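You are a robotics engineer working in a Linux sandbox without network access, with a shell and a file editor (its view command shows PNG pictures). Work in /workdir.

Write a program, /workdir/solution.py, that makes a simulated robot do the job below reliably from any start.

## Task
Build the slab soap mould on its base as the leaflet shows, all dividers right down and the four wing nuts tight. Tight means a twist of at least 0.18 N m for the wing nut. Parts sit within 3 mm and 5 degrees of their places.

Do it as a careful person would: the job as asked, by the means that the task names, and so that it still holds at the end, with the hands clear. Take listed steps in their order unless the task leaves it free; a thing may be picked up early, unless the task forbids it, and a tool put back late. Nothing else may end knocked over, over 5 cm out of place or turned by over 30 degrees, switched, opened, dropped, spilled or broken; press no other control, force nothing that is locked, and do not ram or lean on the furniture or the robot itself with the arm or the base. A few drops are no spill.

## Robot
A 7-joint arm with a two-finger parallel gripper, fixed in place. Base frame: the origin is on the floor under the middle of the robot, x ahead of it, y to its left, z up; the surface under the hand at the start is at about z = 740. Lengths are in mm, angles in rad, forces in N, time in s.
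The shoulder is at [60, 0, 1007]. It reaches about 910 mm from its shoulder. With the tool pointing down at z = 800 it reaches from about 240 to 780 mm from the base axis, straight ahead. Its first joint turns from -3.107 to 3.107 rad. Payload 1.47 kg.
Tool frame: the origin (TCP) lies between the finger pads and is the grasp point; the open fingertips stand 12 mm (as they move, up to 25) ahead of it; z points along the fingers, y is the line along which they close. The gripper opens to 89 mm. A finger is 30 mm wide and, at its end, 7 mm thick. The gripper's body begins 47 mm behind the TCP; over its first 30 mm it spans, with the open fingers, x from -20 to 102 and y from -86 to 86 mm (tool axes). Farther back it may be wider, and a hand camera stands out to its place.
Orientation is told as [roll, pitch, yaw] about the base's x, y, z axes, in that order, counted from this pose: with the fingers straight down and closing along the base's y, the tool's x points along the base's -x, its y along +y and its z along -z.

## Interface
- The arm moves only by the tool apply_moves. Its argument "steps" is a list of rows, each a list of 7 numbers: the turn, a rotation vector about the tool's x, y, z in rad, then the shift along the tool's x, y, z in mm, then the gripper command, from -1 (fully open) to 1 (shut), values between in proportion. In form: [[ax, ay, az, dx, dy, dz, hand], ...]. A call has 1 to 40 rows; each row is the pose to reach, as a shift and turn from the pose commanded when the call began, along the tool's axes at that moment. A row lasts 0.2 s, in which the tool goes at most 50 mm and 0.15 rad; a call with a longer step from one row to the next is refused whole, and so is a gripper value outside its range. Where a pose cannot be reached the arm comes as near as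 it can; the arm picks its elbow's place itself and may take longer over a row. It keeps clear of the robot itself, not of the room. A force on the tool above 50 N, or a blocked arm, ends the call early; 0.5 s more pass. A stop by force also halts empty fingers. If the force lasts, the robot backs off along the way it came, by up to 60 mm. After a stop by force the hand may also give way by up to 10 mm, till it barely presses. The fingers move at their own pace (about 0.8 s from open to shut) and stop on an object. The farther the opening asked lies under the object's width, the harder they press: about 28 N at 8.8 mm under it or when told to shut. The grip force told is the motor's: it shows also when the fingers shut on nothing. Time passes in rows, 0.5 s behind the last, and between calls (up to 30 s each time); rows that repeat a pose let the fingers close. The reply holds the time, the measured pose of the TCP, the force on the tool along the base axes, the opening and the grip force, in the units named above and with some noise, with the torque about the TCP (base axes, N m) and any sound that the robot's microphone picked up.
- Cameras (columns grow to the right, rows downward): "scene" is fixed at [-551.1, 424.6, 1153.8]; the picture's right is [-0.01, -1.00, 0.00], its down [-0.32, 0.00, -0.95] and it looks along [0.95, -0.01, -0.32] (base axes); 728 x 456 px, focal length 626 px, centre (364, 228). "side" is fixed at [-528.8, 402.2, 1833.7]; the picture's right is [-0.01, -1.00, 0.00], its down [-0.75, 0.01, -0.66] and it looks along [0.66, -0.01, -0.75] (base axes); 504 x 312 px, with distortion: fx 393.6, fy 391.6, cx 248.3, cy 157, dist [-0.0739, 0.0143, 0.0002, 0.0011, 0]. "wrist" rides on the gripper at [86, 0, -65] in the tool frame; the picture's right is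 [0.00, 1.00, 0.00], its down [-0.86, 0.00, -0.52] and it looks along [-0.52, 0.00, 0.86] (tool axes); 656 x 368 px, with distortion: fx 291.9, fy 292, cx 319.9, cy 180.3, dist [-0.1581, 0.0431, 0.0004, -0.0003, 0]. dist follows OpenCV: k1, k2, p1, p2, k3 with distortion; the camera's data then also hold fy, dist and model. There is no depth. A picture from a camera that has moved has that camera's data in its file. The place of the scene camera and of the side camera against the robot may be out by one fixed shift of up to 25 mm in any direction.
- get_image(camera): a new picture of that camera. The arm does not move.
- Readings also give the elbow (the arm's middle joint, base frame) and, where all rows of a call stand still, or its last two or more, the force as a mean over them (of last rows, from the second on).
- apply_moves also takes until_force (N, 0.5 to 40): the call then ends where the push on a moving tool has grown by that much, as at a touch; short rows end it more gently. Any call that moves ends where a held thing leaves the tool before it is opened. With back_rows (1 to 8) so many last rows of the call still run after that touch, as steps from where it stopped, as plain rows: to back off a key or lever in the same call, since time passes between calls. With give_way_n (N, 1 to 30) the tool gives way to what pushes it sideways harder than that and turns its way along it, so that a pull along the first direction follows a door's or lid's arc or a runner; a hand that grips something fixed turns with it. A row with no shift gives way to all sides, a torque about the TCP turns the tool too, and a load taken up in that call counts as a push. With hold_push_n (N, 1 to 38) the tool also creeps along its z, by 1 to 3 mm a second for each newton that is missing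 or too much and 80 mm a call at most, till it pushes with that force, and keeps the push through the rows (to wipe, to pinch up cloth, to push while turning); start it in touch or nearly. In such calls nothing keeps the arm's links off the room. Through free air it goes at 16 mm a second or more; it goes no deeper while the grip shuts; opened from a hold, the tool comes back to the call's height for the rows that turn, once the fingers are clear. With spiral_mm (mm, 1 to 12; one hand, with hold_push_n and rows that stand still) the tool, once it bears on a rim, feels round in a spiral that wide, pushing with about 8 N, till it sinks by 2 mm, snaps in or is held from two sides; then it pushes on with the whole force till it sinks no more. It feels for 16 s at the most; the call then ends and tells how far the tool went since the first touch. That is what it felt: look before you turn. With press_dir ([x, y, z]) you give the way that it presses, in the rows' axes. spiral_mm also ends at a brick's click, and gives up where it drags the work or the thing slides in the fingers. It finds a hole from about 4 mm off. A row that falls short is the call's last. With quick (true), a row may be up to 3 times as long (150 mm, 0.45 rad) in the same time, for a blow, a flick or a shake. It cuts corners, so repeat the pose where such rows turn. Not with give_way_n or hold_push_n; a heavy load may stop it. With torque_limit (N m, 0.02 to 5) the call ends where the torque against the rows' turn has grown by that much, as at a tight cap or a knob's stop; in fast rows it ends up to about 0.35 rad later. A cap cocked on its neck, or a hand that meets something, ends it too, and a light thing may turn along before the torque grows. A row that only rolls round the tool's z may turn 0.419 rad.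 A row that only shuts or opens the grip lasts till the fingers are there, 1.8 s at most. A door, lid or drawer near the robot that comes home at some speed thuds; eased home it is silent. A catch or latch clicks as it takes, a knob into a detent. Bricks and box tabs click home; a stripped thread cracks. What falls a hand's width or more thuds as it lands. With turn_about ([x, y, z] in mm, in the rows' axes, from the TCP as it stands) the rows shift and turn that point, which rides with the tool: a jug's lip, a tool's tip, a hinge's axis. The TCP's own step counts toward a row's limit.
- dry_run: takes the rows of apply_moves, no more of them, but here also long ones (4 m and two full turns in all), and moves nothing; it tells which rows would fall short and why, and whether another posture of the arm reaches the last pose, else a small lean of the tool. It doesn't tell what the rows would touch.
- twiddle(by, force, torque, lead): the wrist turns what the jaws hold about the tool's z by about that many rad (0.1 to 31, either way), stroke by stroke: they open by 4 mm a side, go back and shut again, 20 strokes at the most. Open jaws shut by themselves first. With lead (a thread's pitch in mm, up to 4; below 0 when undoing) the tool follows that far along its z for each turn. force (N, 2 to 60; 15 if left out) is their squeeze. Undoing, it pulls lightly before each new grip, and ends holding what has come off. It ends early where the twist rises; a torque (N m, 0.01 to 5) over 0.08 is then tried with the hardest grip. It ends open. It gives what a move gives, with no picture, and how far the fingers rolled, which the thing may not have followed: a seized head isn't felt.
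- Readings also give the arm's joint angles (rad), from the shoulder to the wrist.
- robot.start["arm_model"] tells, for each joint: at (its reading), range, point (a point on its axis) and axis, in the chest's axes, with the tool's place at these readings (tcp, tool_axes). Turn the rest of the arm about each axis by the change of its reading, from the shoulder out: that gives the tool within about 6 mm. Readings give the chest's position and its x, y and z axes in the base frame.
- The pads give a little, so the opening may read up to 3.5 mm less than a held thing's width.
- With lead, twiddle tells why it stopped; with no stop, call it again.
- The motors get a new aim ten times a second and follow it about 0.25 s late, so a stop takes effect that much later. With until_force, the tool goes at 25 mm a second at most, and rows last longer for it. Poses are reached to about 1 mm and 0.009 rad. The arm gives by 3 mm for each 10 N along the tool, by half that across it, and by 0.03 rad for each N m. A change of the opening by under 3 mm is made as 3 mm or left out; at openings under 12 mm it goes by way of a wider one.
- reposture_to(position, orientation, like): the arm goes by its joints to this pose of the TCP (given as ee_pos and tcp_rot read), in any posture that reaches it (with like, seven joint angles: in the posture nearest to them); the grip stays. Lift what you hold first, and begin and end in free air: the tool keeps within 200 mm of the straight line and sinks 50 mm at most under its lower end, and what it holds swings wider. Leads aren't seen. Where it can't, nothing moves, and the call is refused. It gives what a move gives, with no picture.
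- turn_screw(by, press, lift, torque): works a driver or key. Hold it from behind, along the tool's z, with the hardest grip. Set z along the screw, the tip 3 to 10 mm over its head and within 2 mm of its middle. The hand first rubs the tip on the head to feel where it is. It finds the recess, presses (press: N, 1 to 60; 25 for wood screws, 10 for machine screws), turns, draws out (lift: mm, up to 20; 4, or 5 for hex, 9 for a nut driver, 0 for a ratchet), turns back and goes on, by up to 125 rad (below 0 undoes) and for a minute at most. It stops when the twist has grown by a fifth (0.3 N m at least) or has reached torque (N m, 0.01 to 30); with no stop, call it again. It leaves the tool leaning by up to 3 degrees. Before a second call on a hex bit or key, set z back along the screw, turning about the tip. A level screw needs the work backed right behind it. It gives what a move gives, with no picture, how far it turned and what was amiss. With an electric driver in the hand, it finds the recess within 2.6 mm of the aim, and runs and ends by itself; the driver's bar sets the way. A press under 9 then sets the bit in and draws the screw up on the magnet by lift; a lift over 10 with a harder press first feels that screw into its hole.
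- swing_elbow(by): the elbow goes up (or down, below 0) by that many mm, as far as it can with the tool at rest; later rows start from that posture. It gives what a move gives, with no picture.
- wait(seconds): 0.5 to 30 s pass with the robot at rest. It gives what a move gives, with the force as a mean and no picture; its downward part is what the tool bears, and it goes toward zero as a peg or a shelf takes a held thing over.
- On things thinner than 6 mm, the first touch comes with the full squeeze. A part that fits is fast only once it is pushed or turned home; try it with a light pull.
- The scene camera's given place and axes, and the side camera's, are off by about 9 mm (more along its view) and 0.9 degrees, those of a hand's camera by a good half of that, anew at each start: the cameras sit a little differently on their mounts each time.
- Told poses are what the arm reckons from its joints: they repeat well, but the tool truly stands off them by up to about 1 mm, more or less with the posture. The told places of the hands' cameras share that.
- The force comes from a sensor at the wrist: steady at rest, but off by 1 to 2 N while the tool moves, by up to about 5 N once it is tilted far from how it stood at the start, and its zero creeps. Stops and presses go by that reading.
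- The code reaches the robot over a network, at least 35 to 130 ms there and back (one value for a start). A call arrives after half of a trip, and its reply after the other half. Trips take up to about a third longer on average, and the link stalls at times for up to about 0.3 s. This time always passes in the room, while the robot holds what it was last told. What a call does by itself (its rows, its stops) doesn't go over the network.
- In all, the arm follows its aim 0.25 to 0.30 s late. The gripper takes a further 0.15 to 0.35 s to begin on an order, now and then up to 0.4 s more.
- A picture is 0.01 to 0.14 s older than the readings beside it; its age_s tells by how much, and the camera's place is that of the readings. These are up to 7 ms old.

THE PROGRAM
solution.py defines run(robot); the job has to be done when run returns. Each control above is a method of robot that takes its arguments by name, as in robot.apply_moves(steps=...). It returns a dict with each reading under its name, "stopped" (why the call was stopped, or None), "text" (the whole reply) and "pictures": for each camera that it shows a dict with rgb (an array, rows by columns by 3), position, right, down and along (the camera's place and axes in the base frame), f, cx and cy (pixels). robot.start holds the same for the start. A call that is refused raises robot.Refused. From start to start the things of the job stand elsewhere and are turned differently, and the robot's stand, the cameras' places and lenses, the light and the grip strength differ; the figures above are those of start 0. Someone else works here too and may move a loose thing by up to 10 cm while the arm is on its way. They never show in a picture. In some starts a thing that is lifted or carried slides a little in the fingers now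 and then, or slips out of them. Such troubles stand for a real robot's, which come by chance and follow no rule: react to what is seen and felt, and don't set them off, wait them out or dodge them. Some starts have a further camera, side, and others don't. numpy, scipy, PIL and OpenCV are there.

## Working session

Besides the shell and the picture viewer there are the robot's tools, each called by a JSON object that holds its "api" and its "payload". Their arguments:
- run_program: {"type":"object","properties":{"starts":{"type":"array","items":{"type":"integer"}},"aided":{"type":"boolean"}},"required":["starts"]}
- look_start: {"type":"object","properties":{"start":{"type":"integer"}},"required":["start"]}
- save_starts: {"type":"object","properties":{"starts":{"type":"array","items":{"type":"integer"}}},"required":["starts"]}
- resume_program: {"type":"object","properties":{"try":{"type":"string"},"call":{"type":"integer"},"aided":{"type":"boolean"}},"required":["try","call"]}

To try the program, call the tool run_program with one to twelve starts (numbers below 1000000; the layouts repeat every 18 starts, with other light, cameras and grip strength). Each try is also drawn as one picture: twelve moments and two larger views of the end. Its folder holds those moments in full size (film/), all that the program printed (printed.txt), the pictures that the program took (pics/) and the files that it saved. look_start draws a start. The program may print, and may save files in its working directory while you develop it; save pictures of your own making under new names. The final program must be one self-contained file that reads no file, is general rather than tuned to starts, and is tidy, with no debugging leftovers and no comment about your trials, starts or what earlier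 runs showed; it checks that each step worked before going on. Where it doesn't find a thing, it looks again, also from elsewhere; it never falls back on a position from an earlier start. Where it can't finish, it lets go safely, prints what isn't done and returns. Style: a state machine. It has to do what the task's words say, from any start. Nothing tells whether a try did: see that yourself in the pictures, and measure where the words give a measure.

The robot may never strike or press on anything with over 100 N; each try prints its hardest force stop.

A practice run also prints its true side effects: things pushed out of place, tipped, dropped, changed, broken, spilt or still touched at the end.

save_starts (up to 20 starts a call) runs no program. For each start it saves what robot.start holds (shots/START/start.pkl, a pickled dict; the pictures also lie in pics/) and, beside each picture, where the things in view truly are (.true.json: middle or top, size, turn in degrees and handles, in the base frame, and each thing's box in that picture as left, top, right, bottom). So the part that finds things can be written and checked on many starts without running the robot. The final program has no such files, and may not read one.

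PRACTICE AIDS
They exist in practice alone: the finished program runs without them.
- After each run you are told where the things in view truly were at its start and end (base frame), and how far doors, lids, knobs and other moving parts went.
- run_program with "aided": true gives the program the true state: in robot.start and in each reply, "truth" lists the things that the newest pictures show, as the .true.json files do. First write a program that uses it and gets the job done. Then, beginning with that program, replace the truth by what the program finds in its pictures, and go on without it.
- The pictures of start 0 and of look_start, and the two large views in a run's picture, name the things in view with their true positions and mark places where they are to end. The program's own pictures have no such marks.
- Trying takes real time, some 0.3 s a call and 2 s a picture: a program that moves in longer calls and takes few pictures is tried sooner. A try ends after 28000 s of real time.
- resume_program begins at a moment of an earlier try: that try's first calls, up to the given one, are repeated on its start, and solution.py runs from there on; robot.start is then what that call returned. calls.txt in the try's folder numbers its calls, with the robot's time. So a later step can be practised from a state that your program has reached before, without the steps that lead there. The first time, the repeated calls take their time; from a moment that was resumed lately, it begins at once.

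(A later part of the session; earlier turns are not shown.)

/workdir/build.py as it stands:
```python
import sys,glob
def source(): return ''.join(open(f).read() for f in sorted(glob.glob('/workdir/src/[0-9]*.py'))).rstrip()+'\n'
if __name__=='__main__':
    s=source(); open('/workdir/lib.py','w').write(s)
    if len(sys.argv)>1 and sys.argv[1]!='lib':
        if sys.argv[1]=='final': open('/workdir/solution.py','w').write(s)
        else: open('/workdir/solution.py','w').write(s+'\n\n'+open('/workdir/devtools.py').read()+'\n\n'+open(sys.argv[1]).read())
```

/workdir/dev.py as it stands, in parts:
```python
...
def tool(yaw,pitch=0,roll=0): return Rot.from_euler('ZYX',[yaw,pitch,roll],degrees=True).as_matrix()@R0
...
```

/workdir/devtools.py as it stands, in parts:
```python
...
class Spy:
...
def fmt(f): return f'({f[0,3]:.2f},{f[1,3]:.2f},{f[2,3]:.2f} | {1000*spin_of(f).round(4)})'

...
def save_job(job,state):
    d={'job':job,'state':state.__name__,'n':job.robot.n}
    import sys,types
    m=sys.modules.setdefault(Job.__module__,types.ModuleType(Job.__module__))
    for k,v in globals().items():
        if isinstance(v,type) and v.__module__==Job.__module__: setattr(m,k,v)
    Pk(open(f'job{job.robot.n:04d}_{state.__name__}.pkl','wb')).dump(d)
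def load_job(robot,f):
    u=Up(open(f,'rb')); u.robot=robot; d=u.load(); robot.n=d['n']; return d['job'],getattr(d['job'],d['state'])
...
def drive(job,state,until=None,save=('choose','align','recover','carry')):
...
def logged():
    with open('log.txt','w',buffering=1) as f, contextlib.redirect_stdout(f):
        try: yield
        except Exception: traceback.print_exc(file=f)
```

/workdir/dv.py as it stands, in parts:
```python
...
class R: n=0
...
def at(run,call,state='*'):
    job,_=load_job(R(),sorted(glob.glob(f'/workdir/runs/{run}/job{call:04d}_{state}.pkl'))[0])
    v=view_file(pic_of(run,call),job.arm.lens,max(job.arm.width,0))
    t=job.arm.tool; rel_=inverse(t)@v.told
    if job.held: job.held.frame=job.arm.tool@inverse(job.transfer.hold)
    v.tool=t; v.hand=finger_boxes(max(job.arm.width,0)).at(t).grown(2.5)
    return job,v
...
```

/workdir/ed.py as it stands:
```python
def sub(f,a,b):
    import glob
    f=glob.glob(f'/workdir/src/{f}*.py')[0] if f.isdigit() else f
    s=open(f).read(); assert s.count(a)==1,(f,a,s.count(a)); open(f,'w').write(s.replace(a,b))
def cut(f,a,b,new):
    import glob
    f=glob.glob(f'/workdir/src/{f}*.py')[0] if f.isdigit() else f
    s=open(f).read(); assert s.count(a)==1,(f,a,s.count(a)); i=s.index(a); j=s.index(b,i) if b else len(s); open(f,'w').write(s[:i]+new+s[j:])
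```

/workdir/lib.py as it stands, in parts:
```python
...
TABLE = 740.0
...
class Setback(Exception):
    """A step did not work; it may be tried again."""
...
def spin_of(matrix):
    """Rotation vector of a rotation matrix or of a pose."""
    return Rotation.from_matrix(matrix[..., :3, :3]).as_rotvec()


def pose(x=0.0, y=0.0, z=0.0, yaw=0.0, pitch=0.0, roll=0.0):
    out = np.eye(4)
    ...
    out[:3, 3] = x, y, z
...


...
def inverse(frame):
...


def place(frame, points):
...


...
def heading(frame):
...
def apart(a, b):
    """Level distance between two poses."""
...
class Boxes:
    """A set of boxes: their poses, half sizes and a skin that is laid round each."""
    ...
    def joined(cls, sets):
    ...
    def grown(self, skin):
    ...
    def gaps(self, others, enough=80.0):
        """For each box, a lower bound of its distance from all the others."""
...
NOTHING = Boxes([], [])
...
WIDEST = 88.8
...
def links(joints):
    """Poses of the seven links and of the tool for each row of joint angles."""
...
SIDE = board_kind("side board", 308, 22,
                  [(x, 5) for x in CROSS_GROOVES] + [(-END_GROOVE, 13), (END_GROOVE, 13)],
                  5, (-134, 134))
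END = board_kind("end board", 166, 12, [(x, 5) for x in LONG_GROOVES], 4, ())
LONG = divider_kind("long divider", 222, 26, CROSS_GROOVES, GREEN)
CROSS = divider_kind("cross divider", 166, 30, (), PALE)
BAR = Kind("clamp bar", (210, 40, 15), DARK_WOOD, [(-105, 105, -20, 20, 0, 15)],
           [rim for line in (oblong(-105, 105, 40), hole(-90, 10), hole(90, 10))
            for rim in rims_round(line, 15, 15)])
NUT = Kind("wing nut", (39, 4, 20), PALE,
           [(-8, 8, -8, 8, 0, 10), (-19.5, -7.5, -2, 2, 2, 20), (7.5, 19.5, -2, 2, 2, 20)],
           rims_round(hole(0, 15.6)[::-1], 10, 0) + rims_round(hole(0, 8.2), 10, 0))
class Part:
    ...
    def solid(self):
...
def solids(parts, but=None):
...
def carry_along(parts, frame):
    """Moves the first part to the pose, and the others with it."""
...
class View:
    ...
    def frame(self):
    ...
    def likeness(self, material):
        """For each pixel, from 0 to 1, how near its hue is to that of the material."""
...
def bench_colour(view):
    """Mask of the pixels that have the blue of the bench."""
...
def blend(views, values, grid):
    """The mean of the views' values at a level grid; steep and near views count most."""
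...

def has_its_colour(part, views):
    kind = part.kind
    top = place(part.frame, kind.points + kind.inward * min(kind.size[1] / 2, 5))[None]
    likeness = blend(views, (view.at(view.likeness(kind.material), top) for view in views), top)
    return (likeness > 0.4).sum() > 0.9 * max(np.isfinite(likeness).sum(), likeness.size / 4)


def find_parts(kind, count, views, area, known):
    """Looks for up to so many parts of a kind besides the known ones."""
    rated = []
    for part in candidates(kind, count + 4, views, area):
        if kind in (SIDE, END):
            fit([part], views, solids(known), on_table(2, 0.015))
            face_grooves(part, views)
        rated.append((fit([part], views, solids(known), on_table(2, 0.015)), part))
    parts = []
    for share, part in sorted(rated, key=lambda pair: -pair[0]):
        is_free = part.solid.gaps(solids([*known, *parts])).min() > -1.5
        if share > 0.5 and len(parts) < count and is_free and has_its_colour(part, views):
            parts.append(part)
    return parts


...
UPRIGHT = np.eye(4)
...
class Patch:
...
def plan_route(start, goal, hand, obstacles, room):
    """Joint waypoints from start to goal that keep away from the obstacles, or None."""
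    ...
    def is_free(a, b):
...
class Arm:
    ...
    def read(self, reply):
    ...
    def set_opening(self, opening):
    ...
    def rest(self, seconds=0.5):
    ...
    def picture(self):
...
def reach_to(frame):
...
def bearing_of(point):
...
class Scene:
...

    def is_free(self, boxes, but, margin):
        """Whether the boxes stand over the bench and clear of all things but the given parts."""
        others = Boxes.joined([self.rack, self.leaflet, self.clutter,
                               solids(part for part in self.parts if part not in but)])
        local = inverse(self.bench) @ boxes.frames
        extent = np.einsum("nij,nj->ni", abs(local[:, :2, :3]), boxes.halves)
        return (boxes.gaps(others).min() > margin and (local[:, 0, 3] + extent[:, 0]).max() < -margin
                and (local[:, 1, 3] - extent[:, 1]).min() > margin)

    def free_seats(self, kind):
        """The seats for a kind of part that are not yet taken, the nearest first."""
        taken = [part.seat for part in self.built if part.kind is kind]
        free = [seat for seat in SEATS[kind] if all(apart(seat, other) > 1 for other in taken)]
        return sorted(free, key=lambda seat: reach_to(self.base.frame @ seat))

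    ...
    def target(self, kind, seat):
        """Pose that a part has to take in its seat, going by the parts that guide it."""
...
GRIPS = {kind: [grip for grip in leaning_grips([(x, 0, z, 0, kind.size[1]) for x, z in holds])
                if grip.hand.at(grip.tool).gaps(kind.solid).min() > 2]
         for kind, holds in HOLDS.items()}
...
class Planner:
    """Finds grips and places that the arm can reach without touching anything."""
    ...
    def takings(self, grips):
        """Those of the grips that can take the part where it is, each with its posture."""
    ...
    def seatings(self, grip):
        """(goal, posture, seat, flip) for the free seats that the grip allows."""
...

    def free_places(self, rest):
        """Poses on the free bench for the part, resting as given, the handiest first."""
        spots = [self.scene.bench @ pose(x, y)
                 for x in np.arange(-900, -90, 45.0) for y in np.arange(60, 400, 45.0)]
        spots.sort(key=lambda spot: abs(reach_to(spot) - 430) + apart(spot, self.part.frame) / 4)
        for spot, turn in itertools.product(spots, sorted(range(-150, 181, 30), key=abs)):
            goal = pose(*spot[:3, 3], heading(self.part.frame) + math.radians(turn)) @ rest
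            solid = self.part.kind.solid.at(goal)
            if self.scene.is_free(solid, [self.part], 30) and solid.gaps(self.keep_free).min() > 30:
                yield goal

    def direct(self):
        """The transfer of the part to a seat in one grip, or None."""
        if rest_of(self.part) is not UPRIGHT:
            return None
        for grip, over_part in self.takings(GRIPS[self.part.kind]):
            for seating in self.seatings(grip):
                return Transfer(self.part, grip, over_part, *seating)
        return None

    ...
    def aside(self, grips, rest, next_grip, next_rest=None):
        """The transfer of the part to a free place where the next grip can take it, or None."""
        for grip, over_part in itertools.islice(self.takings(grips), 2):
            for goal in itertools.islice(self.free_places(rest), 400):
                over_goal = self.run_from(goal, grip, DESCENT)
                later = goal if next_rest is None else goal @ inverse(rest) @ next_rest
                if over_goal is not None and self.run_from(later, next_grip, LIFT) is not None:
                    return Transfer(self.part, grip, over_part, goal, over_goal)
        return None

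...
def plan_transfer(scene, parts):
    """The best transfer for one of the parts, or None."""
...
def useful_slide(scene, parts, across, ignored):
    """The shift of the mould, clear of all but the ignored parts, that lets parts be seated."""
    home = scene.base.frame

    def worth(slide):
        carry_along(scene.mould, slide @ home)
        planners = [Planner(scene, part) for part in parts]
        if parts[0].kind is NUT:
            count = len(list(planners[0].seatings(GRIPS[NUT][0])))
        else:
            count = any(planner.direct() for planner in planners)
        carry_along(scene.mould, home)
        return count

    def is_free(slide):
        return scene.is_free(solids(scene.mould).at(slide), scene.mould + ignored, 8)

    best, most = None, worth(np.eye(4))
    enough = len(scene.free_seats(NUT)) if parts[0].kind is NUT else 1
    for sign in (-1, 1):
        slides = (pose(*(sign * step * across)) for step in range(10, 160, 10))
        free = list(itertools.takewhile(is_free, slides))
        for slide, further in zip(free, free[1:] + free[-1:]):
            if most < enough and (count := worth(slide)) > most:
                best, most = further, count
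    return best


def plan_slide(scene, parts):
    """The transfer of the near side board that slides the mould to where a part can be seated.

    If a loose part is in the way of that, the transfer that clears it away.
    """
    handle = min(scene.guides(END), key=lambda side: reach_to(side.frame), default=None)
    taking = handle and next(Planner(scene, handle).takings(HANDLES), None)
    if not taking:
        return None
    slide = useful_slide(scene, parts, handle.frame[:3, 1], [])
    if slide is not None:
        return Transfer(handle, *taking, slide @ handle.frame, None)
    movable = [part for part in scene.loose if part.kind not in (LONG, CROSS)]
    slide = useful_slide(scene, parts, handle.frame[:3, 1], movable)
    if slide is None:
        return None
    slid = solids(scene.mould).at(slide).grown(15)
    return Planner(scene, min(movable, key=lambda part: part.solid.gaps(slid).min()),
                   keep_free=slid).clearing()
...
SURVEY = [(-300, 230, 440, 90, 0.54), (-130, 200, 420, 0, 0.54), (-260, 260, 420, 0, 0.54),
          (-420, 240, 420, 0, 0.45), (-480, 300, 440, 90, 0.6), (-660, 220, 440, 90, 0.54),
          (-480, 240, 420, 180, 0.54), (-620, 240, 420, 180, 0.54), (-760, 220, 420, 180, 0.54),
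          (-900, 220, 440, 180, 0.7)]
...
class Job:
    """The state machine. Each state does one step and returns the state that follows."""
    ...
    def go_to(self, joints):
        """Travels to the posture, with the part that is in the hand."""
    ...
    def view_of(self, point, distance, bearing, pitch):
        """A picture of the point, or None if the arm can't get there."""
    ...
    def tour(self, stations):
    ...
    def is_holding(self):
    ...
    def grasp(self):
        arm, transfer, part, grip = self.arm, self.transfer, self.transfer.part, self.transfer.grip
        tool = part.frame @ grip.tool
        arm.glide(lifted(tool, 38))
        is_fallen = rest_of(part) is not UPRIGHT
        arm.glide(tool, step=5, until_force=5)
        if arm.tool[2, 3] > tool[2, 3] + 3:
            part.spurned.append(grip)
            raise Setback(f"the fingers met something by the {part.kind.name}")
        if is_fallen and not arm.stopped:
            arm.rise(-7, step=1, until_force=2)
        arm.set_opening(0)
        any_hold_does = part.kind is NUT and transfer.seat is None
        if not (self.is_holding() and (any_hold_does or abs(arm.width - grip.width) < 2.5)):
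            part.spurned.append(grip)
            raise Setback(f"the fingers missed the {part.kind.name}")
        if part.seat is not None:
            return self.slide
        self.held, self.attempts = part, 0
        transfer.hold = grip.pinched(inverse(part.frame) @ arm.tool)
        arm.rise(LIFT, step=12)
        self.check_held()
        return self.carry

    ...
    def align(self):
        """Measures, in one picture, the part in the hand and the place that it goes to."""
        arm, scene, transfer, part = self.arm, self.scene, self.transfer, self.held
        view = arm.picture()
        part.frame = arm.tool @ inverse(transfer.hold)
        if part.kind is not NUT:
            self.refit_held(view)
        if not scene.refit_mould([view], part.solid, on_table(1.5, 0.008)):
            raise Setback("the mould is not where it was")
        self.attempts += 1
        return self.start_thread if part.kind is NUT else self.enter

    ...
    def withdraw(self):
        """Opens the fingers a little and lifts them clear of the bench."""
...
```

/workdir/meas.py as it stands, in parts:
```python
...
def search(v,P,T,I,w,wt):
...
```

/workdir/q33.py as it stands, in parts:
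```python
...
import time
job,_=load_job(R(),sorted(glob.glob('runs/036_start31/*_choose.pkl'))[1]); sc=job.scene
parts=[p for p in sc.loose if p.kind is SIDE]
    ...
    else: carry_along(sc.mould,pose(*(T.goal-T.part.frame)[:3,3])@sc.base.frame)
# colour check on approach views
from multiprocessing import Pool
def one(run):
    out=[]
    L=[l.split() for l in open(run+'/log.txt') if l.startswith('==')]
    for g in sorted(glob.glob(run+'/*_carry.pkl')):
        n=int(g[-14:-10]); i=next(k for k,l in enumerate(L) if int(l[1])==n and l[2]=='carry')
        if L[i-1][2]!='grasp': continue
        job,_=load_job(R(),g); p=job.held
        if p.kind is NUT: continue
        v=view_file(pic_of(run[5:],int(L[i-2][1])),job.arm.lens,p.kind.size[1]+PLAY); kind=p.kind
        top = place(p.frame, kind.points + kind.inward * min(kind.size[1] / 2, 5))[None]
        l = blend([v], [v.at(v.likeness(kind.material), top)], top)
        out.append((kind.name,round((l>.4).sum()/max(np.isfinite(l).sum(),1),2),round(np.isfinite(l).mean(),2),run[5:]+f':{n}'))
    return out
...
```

```bash
cd /workdir && cat > q35.py <<'EOF'
exec(open('dv.py').read())
job,_=load_job(R(),sorted(glob.glob('runs/036_start31/*_choose.pkl'))[1]); sc=job.scene
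parts=[p for p in sc.loose if p.kind is SIDE]; h=sc.built[0]; home=sc.base.frame
movable=[part for part in sc.loose if part.kind not in (LONG, CROSS)]
print(fmt(h.frame))
for s in range(-30,-130,-10):
    sl=pose(*(s*h.frame[:3,1])); fr=sc.is_free(solids(sc.mould).at(sl),sc.mould+movable,8)
    g=[(p.kind.name,round(p.solid.gaps(solids(sc.mould).at(sl)).min())) for p in movable]
    carry_along(sc.mould,sl@home); pl=Planner(sc,parts[0]); print(s,fr,min(g,key=lambda a:a[1]),reach_to(sc.target(SIDE,sc.free_seats(SIDE)[0])).__round__(),sum(any(pl.seatings(g)) for g in GRIPS[SIDE][:30]),pl.direct() is not None); carry_along(sc.mould,home)
print([GRIPS[SIDE].index(g) for g,_ in Planner(sc,parts[0]).takings(GRIPS[SIDE])])
sl=useful_slide(sc,parts,h.frame[:3,1],movable); print(sl)
if sl is not None:
    slid=solids(sc.mould).at(sl).grown(15); b=min(movable,key=lambda p:p.solid.gaps(slid).min()); pl=Planner(sc,b,keep_free=slid); print(b.kind.name,fmt(b.frame),len(list(pl.takings(GRIPS[b.kind]))),len(list(pl.free_places(UPRIGHT))),len(list(Planner(sc,b).free_places(UPRIGHT))))
EOF
python3 q35.py
```

```text
(327.95,500.57,761.87 | [   0.     0.  -846.8])
-30 True ('clamp bar', 34) 711 6 False
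-40 True ('clamp bar', 24) 701 12 False
-50 True ('clamp bar', 14) 691 18 False
-60 True ('clamp bar', 4) 682 24 True
-70 True ('clamp bar', -6) 672 25 True
-80 True ('clamp bar', -15) 663 26 True
-90 True ('clamp bar', -15) 653 26 True
-100 True ('clamp bar', -15) 644 26 True
-110 True ('clamp bar', -15) 634 26 True
-120 True ('clamp bar', -15) 625 26 True
[6, 9, 10, 11, 16, 19, 32, 35, 40, 43, 54, 55, 58, 61, 74, 77, 82, 85, 90, 93, 94, 97, 101, 104, 106, 109, 114, 116, 118, 120, 121]
[[  1.     0.     0.   -52.44]
 [  0.     1.     0.   -46.36]
 [  0.     0.     1.    -0.  ]
 [  0.     0.     0.     1.  ]]
clamp bar (212.41,466.45,740.36 | [   0.     0.  -754.7]) 69 0 8
```

```bash
cd /workdir && cat > e4.py <<'EOF'
from ed import *
cut('75','    def free_places(self, rest):','    def direct(self):','''    def free_places(self, rest):
        """Poses on the free bench for the part, resting as given, the handiest first."""
        spots = [self.scene.bench @ pose(x, y)
                 for x in np.arange(-900, -90, 30.0) for y in np.arange(60, 400, 30.0)]
        spots.sort(key=lambda spot: abs(reach_to(spot) - 430) + apart(spot, self.part.frame) / 4)
        turns = np.radians(sorted(range(-150, 181, 30), key=abs))
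        goals = [pose(*spot[:3, 3], heading(self.part.frame) + turn) @ rest
                 for spot in spots for turn in turns]
        rooms = self.scene.room_at(self.part.kind.solid, goals, [self.part], self.keep_free)
        return [goal for least, most in ((30, math.inf), (12, 30))
                for goal, room in zip(goals, rooms) if least < room <= most]

''')
sub('75','itertools.islice(self.free_places(rest), 400)','self.free_places(rest)[:600]')
sub('75','''    def is_free(slide):
        return scene.is_free(solids(scene.mould).at(slide), scene.mould + ignored, 8)

''','')
sub('75','''        slides = (pose(*(sign * step * across)) for step in range(10, 160, 10))
        free = list(itertools.takewhile(is_free, slides))
''','''        slides = [pose(*(sign * step * across)) for step in range(10, 160, 10)]
        rooms = scene.room_at(solids(scene.mould), slides, scene.mould + ignored)
        free = slides[:np.argmin(np.r_[rooms, 0] > 8)]
''')
sub('75','slid = solids(scene.mould).at(slide).grown(15)','slid = solids(scene.mould).at(slide)')
cut('70','    def is_free(self, boxes, but, margin):','    def free_seats','''    def room_at(self, boxes, frames, but, extra=NOTHING):
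        """For each pose of the boxes, their gap to the bench's edges and to the things on it."""
        others = Boxes.joined([self.rack, self.leaflet, self.clutter, extra,
                               solids(part for part in self.parts if part not in but)])
        placed = boxes.at(frames)
        local = inverse(self.bench) @ placed.frames
        extent = np.einsum("nij,nj->ni", abs(local[:, :2, :3]), placed.halves)
        gaps = [placed.gaps(others), -local[:, 0, 3] - extent[:, 0], local[:, 1, 3] - extent[:, 1]]
        return np.min(gaps, 0).reshape(len(frames), -1).min(1)

''')
EOF
python3 e4.py && python3 build.py lib && python3 q33.py
```

```text
clamp bar (212.41,466.45,740.36 | [   0.     0.  -754.7]) (147.82,482.92,740.00 | [   0.     0.  -754.7]) False 25.91856050491333
side board (327.95,500.57,761.87 | [   0.     0.  -846.8]) (275.51,454.21,761.87 | [   0.     0.  -846.8]) False 18.66646695137024
side board (179.27,733.47,740.48 | [   -0.      0.  -2332.1]) (410.23,573.77,761.87 | [   0.    -0.  2294.1]) True 0.1496429443359375
clamp bar [(0.56, '035_start15:329'), (0.66, '036_start25:417'), (0.72, '035_start13:407'), (0.72, '035_start20:427'), (0.73, '036_start26:326')] vis 0.66
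cross divider [(0.98, '035_start19:238'), (1.0, '035_start12:241'), (1.0, '035_start12:269'), (1.0, '035_start12:299'), (1.0, '035_start12:327')] vis 1.0
end board [(0.89, '035_start11:132'), (0.92, '036_start28:110'), (0.94, '035_start15:136'), (0.95, '036_start11:138'), (0.96, '035_start15:114')] vis 0.77
long divider [(0.98, '036_start16:208'), (0.99, '035_start15:158'), (0.99, '036_start16:237'), (0.99, '036_start25:183'), (1.0, '035_start11:1091')] vis 0.88
side board [(0.98, '035_start11:60'), (0.98, '035_start14:61'), (0.98, '036_start11:61'), (0.99, '035_start12:59'), (0.99, '035_start14:97')] vis 0.6
```

```bash
cd /workdir && python3 - <<'EOF'
s=open('q33.py').read()
s=s[:s.index('job,_=')]+s[s.index('# colour check'):]
s=s.replace("v.likeness(kind.material)","~bench_colour(v)")
open('q33b.py','w').write(s)
EOF
python3 q33b.py; grep -n "^== 3[0-9][0-9]\|fit clamp" runs/036_start26/log.txt | head -20 | cut -c1-100
```

```text
clamp bar [(1.0, '035_start12:357'), (1.0, '035_start12:379'), (1.0, '035_start13:407'), (1.0, '035_start13:449'), (1.0, '035_start14:340')] vis 0.66
cross divider [(1.0, '035_start12:241'), (1.0, '035_start12:269'), (1.0, '035_start12:299'), (1.0, '035_start12:327'), (1.0, '035_start13:242')] vis 1.0
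end board [(1.0, '035_start11:106'), (1.0, '035_start11:132'), (1.0, '035_start12:120'), (1.0, '035_start12:142'), (1.0, '035_start13:138')] vis 0.77
long divider [(1.0, '035_start11:1091'), (1.0, '035_start11:155'), (1.0, '035_start11:473'), (1.0, '035_start11:783'), (1.0, '035_start12:174')] vis 0.88
side board [(1.0, '035_start11:60'), (1.0, '035_start11:82'), (1.0, '035_start12:59'), (1.0, '035_start12:97'), (1.0, '035_start13:60')] vis 0.6
380:== 301 enter cross divider t=539 real=623
385:== 305 insert cross divider t=548 real=628
392:== 311 press cross divider t=557 real=638
398:== 316 choose cross divider t=573 real=644
399:== 316 approach clamp bar t=573 real=644
404:   fit clamp barx1 0.97 [0.79 0.16 -0.00 | -0 -0 -1]
405:== 322 grasp clamp bar t=583 real=648
410:== 326 carry clamp bar t=591 real=650
413:== 328 align clamp bar t=595 real=653
414:   fit clamp barx1 0.78 [0.10 -0.12 0.04 | 0 -1 -2]
415:   fit clamp barx1 0.78 [0.14 -0.14 0.16 | 0 -4 -2]
416:   fit clamp barx1 0.78 [-0.00 -0.00 0.01 | -0 -0 -0]
420:== 330 enter clamp bar t=596 real=656
425:== 334 insert clamp bar t=604 real=659
431:== 339 choose clamp bar t=611 real=666
432:== 339 approach side board t=611 real=667
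439:== 345 grasp side board t=620 real=675
443:== 348 slide side board t=627 real=677
449:== 353 choose side board t=633 real=684
450:== 353 approach clamp bar t=633 real=685
```

```bash
cd /workdir && python3 - <<'EOF'
import glob,re,numpy as np
np.set_printoptions(precision=2,suppress=True)
R={}
for f in sorted(glob.glob('runs/036*/log.txt')):
    L=open(f).read().split('\n'); last=None; st=None
    for l in L:
        if l.startswith('=='):
            w=l.split(); 
            if w[2]=='grasp': a=last
            if w[2]=='carry' and st=='grasp': R.setdefault(w[3],[]).append((f[14:16],w[1],last[0][2]-a[0][2],np.linalg.norm((last[1]-a[1])[:2])))
            st=w[2]
        m=re.search(r'F=(\[.*?\]) M=(\[.*?\])',l)
        if m: last=(np.array(eval(m.group(1))),np.array(eval(m.group(2))))
for k in('clamp','side','end'): print(k,' '.join(f'{a}:{c:.1f}/{d:.2f}' for a,b,c,d in R[k]))
EOF
grep -A4 "^== 365 align" runs/036_start26/log.txt | cut -c1-90
```

```text
clamp 11:-0.8/0.03 11:-0.8/0.02 16:-0.6/0.03 16:-0.6/0.07 18:-0.4/0.03 18:-1.2/0.06 23:-1.1/0.07 23:-1.0/0.01 24:-0.7/0.05 24:-0.8/0.05 25:-1.0/0.06 25:-0.9/0.04 26:-0.8/0.01 26:-0.5/0.06 26:-0.4/0.03 27:-0.6/0.06 27:-1.1/0.08 28:-0.7/0.05 28:-0.5/0.02 29:-1.1/0.09 29:-0.6/0.06 30:-0.8/0.02 30:-1.0/0.01
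side 11:-2.0/0.04 11:-1.9/0.04 16:-2.4/0.03 16:-2.0/0.04 18:-1.9/0.07 18:-1.5/0.07 23:-1.5/0.01 23:-1.3/0.07 24:-1.3/0.03 24:-2.2/0.07 25:-1.6/0.03 25:-1.6/0.04 26:-1.5/0.15 26:-2.0/0.06 27:-1.6/0.07 27:-1.8/0.06 28:-1.8/0.03 28:-1.8/0.02 29:-1.6/0.08 29:-1.8/0.06 30:-1.5/0.10 30:-1.7/0.06 31:-1.8/0.09
end 11:-1.4/0.05 11:-0.7/0.14 16:-0.7/0.01 16:-0.5/0.06 18:-0.3/0.09 18:-1.0/0.03 23:0.0/0.05 23:-0.4/0.03 24:-0.6/0.05 24:-0.5/0.04 25:-0.6/0.01 25:-1.1/0.07 26:-0.8/0.03 26:-0.6/0.00 27:-1.1/0.04 27:-0.3/0.08 28:-0.6/0.03 28:-0.7/0.08 29:-1.1/0.00 29:-0.8/0.03 30:-0.6/0.02 30:-0.4/0.14
== 365 align clamp bar t=651 real=694
   fit clamp barx1 0.62 [0.00 0.38 -0.23 | -1 0 1]
   fit clamp barx1 0.62 [-0.00 0.41 -0.53 | -0 5 2]
   fit clamp barx1 0.61 [0.01 0.02 -0.00 | -0 0 0]
   fit basex12 0.90 [-0.32 -0.55 -0.00 | -0 -0 1]
```

```bash
cd /workdir && grep -A5 "^== 359 grasp" runs/036_start16/log.txt | sed 's/q=\[[^]]*\]//' | cut -c1-250; grep -A5 "^== 367 grasp" runs/036_start25/log.txt | sed 's/q=\[[^]]*\]//' | cut -c1-250 | tail -3;  grep -A26 "^== 300 enter" runs/036_start30/log.txt | sed 's/q=\[[^]]*\]//; s/r=\[[^]]*\]//' | cut -c1-150
```

```text
== 359 grasp cross divider t=636 real=715
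#360 apply_ n=2  t=637 (0.3) p=[552.6, 402.3, 833.9] r=[0.0, -0.004, -2.28] F=[0.7, 0.4, 0.1] M=[-0.06, 0.13, -0.02] w=14.8 0.0  joints allow a turn about the tool's z of: [3.665, -3.142]
#361 apply_ n=8 {'until_force': 5} t=640 (0.6) p=[553.1, 402.6, 796.3] r=[0.0, -0.002, -2.28] F=[0.8, 0.5, 0.2] M=[-0.07, 0.14, -0.01] w=14.8 0.1  joints allow a turn about the tool's z of: [3.665, -3.316]
#362 apply_ n=2  t=641 (0.6) p=[553.1, 402.5, 796.3] r=[0.0, -0.002, -2.28] F=[0.8, 0.4, 0.1] M=[-0.06, 0.14, -0.01] w=4.0 20.4  joints allow a turn about the tool's z of: [3.665, -3.316]
#363 apply_ n=6  t=643 (1.0) p=[553.0, 402.5, 861.9] r=[0.0, -0.002, -2.28] F=[0.7, 0.6, -0.2] M=[-0.09, 0.14, -0.01] w=0.0 11.6  joints allow a turn about the tool's z of: [3.491, -3.142]
Setback in grasp: the cross divider has left the fingers
#370 apply_ n=2  t=660 (0.7) p=[202.5, 415.4, 766.6] r=[0.002, -0.002, -0.922] F=[-0.8, -0.3, 0.8] M=[0.12, -0.01, 0.05] w=40.1 27.9  joints allow a turn about the tool's z of: [4.363, -2.793]
#371 apply_ n=6  t=661 (0.5) p=[202.3, 414.8, 814.1] r=[0.004, 0.0, -0.921] F=[-0.5, -0.2, 0.3] M=[0.03, -0.07, 0.0] w=0.0 21.0  joints allow a turn about the tool's z of: [4.189, -2.094] stopped in row 5: the held thing left the tool; the commanded 
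Setback in grasp: the clamp bar has left the fingers
== 300 enter cross divider t=534 real=623
#301 apply_ n=2  t=536 (0.8) p=[508.5, 434.1, 899.4]  F=[0.0, -0.4, 0.1] M=[0.04, -0.02, 0.0] w=4.0 20.7  joints allow a turn about the tool's z of: [
#302 apply_ n=3 {'until_force': 3} t=538 (0.7) p=[508.3, 434.2, 891.8]  F=[0.1, -0.2, 0.3] M=[0.05, -0.03, -0.02] w=4.0 20.6  joints allow a turn abou
#303 apply_ n=2 {'until_force': 3} t=539 (1.1) p=[508.8, 434.2, 892.0]  F=[-0.5, -0.7, 1.5] M=[0.15, -0.12, 0.0] w=4.0 21.0  joints allow a turn about
#304 apply_ n=6  t=540 (0.9) p=[508.4, 433.7, 927.6]  F=[-0.2, -0.5, -0.2] M=[0.09, -0.04, -0.01] w=4.0 20.6  joints allow a turn about the tool's z o
== 304 align cross divider t=540 real=627
   fit cross dividerx1 0.92 [-0.00 -0.29 0.11 | 10 0 1]
   fit cross dividerx1 0.93 [-0.10 -0.25 6.10 | 2 80 -0]
   fit cross dividerx1 0.93 [-0.00 -0.00 0.02 | 0 3 -0]
   fit basex9 0.87 [0.36 -0.57 0.00 | -0 -0 -1]
   fit basex9 0.94 [0.00 -0.00 0.00 | 0 0 -0]
   HELD cross divider true-model [5.1 0.  5.5] tilt 4 0.2 SLID
== 306 enter cross divider t=542 real=630
#307 apply_ n=1  t=544 (0.8) p=[506.6, 433.8, 927.5]  F=[-0.1, -0.3, 0.1] M=[0.05, -0.03, -0.01] w=4.0 21.1  joints allow a turn about the tool's z of
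#308 apply_ n=9 {'until_force': 3} t=546 (1.1) p=[507.4, 433.6, 903.0]  F=[-0.2, -0.2, -0.1] M=[0.03, -0.05, 0.0] w=4.0 20.1  joints allow a turn abou
#309 apply_ n=1 {'until_force': 3} t=547 (0.4) p=[507.6, 433.9, 901.0]  F=[-0.3, -0.3, 0.0] M=[0.05, -0.05, -0.01] w=4.0 20.6  joints allow a turn abo
#310 apply_ n=12 {'until_force': 1.8} t=549 (1.1) p=[508.0, 433.5, 891.6]  F=[-0.5, -0.4, 1.1] M=[0.12, -0.08, 0.01] w=4.0 20.7  joints allow a turn a
#311 apply_ n=4  t=551 (0.8) p=[506.6, 434.2, 909.6]  F=[0.0, -0.3, 0.0] M=[0.05, 0.0, -0.02] w=4.0 20.5  joints allow a turn about the tool's z of: [
#312 apply_ n=2 {'until_force': 3} t=552 (0.5) p=[506.6, 434.4, 903.6]  F=[-0.2, -0.4, -0.2] M=[0.07, -0.03, 0.0] w=4.0 21.3  joints allow a turn abou
#313 apply_ n=1 {'until_force': 3} t=552 (0.5) p=[507.5, 433.3, 901.5]  F=[-0.3, -0.5, 0.4] M=[0.1, -0.06, 0.0] w=4.0 20.6  joints allow a turn about 
#314 apply_ n=12 {'until_force': 1.8} t=555 (1.3) p=[506.7, 433.4, 891.6]  F=[-0.6, -0.4, 0.2] M=[0.02, -0.06, 0.0] w=4.0 20.4  joints allow a turn ab
#315 apply_ n=4  t=556 (0.9) p=[508.2, 433.3, 910.1]  F=[-0.1, -0.2, 0.0] M=[0.05, -0.02, 0.0] w=4.0 20.8  joints allow a turn about the tool's z of: 
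#316 apply_ n=3 {'until_force': 3} t=558 (0.7) p=[508.1, 433.2, 903.9]  F=[-0.4, -0.4, -0.1] M=[0.06, -0.08, 0.0] w=4.0 20.4  joints allow a turn abou
#317 apply_ n=2 {'until_force': 3} t=558 (0.5) p=[508.4, 432.1, 901.1]  F=[-0.4, -0.4, -0.3] M=[0.06, -0.06, 0.0] w=4.0 20.3  joints allow a turn abou
#318 apply_ n=12 {'until_force': 1.8} t=561 (1.3) p=[508.3, 431.8, 891.4]  F=[-0.5, -0.9, 0.7] M=[0.12, -0.04, 0.0] w=4.0 20.4  joints allow a turn ab
#319 apply_ n=1  t=562 (0.6) p=[508.1, 431.6, 893.2]  F=[-0.4, -0.6, -0.3] M=[0.11, -0.06, 0.0] w=4.0 21.2  joints allow a turn about the tool's z of:
#320 apply_ n=7 {'until_force': 1.8} t=563 (0.8) p=[508.4, 432.0, 891.2]  F=[-0.7, -0.7, 0.7] M=[0.09, -0.05, 0.01] w=4.0 21.2  joints allow a turn ab
```

```bash
cd /workdir && python3 - <<'EOF'
import glob,re,numpy as np
for f in sorted(glob.glob('runs/03[3-6]*/log.txt')+glob.glob('runs/029*/log.txt')):
    L=open(f).read().split('\n'); P=[]
    for l in L:
        if l.startswith('=='): w=l.split()
        m=re.search(r' t=(\d+) .*?p=(\[.*?\]).* w=([-\d.]+) ([\d.]+)',l)
        if m and l[0]=='#':
            t,p=int(m.group(1)),np.array(eval(m.group(2)))
            if w[2]=='grasp' and ' n=2 ' in l: P=[(t,p)]
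            else: P.append((t,p))
        if l.startswith('Setback') and ('left the' in l):
            print(f[5:16].strip('/l'),w[2],w[3],'dt',P[-1][0]-P[0][0],'rise',round(P[-1][1][2]-P[0][1][2]),'level',round(np.linalg.norm((P[-1][1]-P[0][1])[:2])),'legs',len(P)-2)
EOF
```

```text
029_start4 grasp end dt 1 rise 51 level 0 legs 0
033_start5 carry cross dt 5 rise 88 level 276 legs 2
033_start5 grasp cross dt 2 rise 60 level 0 legs 0
033_start6 grasp side dt 1 rise 48 level 1 legs 0
033_start6 carry end dt 4 rise 174 level 65 legs 1
033_start6 grasp cross dt 1 rise 65 level 0 legs 0
033_start7 grasp long dt 2 rise 54 level 0 legs 0
033_start7 grasp wing dt 1 rise 53 level 0 legs 0
033_start8 grasp cross dt 1 rise 58 level 0 legs 0
035_start17 grasp wing dt 2 rise 63 level 0 legs 0
035_start18 carry wing dt 3 rise 65 level 1 legs 1
035_start18 carry wing dt 4 rise 63 level 21 legs 1
036_start16 grasp cross dt 2 rise 66 level 0 legs 0
036_start18 grasp wing dt 1 rise 63 level 0 legs 0
036_start18 carry wing dt 8 rise 172 level 137 legs 1
036_start23 carry wing dt 4 rise 65 level 143 legs 1
036_start23 carry wing dt 6 rise 115 level 18 legs 2
036_start25 grasp clamp dt 1 rise 48 level 1 legs 0
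036_start25 grasp clamp dt 2 rise 64 level 0 legs 0
036_start26 carry wing dt 5 rise 82 level 64 legs 1
036_start29 carry wing dt 6 rise 167 level 18 legs 2
```

```bash
cd /workdir && cat > e5.py <<'EOF'
from ed import *
cut('50','def has_its_colour(part, views):','def find_parts','''def share_of_top(part, views, masks):
    """The share of the part's top that lies in the masks, one for each view."""
    kind = part.kind
    top = place(part.frame, kind.points + kind.inward * min(kind.size[1] / 2, 5))[None]
    inside = blend(views, (view.at(mask, top) for view, mask in zip(views, masks)), top)
    return (inside > 0.5).sum() / max(np.isfinite(inside).sum(), inside.size / 4)


''')
sub('50','''    parts = []
    for share, part in sorted(rated, key=lambda pair: -pair[0]):
        is_free = part.solid.gaps(solids([*known, *parts])).min() > -1.5
        if share > 0.5 and len(parts) < count and is_free and has_its_colour(part, views):
            parts.append(part)
    return parts
''','''    parts, coloured = [], [view.likeness(kind.material) > 0.4 for view in views]
    for share, part in sorted(rated, key=lambda pair: -pair[0]):
        is_free = part.solid.gaps(solids([*known, *parts])).min() > -1.5
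        if share > 0.5 and is_free and share_of_top(part, views, coloured) > 0.9:
            parts.append(part)
    return parts[:count]
''')
sub('80','''        if is_fallen and not arm.stopped:
''','''        if part.kind is not NUT:
            view = arm.picture()
            if share_of_top(part, [view], [bench_colour(view)]) > 0.1:
                raise Setback(f"the {part.kind.name} is not between the fingers as it should be")
        if is_fallen and not arm.stopped:
''')
EOF
python3 e5.py; cat >> devtools.py <<'EOF'

def forced_drop(job,rng,dist=None):
    """carries along the planned route and opens the fingers on the way"""
    arm,T=job.arm,job.transfer; got=[]
    real=arm.travel; arm.travel=lambda goal,hand,ob: got.append(plan_route(arm.joints,goal,hand,ob,30) or plan_route(arm.joints,goal,hand,ob,12))
    job.go_to(T.over_goal); del arm.travel
    Q=[arm.joints]
    for a,b in zip([arm.joints]+got[0],got[0]):
        n=int(abs(b-a)@[25,25,25,20,10,10,8])+1; Q+=list(np.linspace(a,b,n+1)[1:])
    P=list(links(np.array(Q))[:,7])[1:]
    k=min(int(rng.uniform(0,1)**1.3*min(len(P),30)) if dist is None else int(dist*len(P)),len(P)-1,36)
    P=P[:k+3]; w=arm.width
    rows=[[*map(float,spin_of(inverse(arm.aim)@f)),*map(float,(inverse(arm.aim)@f)[:3,3]),1.0 if i<k else 1-2*(w+5)/WIDEST] for i,f in enumerate(P+P[-1:])]
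    arm.read(job.robot.apply_moves(steps=rows)); arm.aim=arm.tool; arm.opening=w+5
    print('DROP',job.held.kind.name,'row',k,'of',len(Q),'at',(arm.tool@inverse(T.hold))[:3,3].round(),'from',T.origin[:3,3].round())
    arm.rest(1.5)
def truth_now(robot):
    robot.n+=1; return robot.r.get_image(camera='scene').get('truth',[])
EOF
cat > x_d.py <<'EOF'
def run(robot):
    with logged():
        robot=Spy(robot,False); robot.loud=(); job=Job(robot)
        drive(job,job.orient,lambda j,s:s.__name__=='choose')
        rng=np.random.default_rng(int(abs(job.scene.base.frame[0,3])*1000)); sc=job.scene; arm=job.arm
        for kind in (LONG,CROSS,(END,END,SIDE)[rng.integers(3)],BAR):
            try:
                parts=[p for p in sc.loose if p.kind is kind]
                job.transfer=T=plan_transfer(sc,parts)
                if T is None: continue
                T0=truth_now(robot)
                drive(job,job.approach,lambda j,s:s.__name__ in('carry','recover'),save=())
                if job.held and job.is_holding(): forced_drop(job,rng)
                spot=arm.tool[:3,3]*[1,1,0]+[0,0,TABLE+20]
                sc.loose.remove(T.part); job.withdraw(); arm.set_opening(WIDEST)
                views=[job.view_of(spot,330,bearing_of(spot)+t,p) for t,p in((0,.54),(-2.3,.1),(-.8,.1),(.8,.1),(2.3,.1))]
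                job.views=[v for v in views if v]
                T1=truth_now(robot); key=lambda t:(t['name'],tuple(t['centre']))
                ch=[t for t in T1 if all(t['name']!=u['name'] or np.linalg.norm(np.subtract(t['centre'],u['centre']))>2 for u in T0)]
                job.dropped=(kind,spot,ch,T.origin); save_job(job,job.recover)
                print('FELL',kind.name,len(job.views),[(t['name'],t['centre'],t['yaw'],t['tilt']) for t in ch])
            except Setback as e: print('Setback',e); job.withdraw()
        job.views=job.tour(SURVEY); job.dropped=truth_now(robot); save_job(job,job.survey)
EOF
python3 build.py x_d.py
```

```text
(no output)
```

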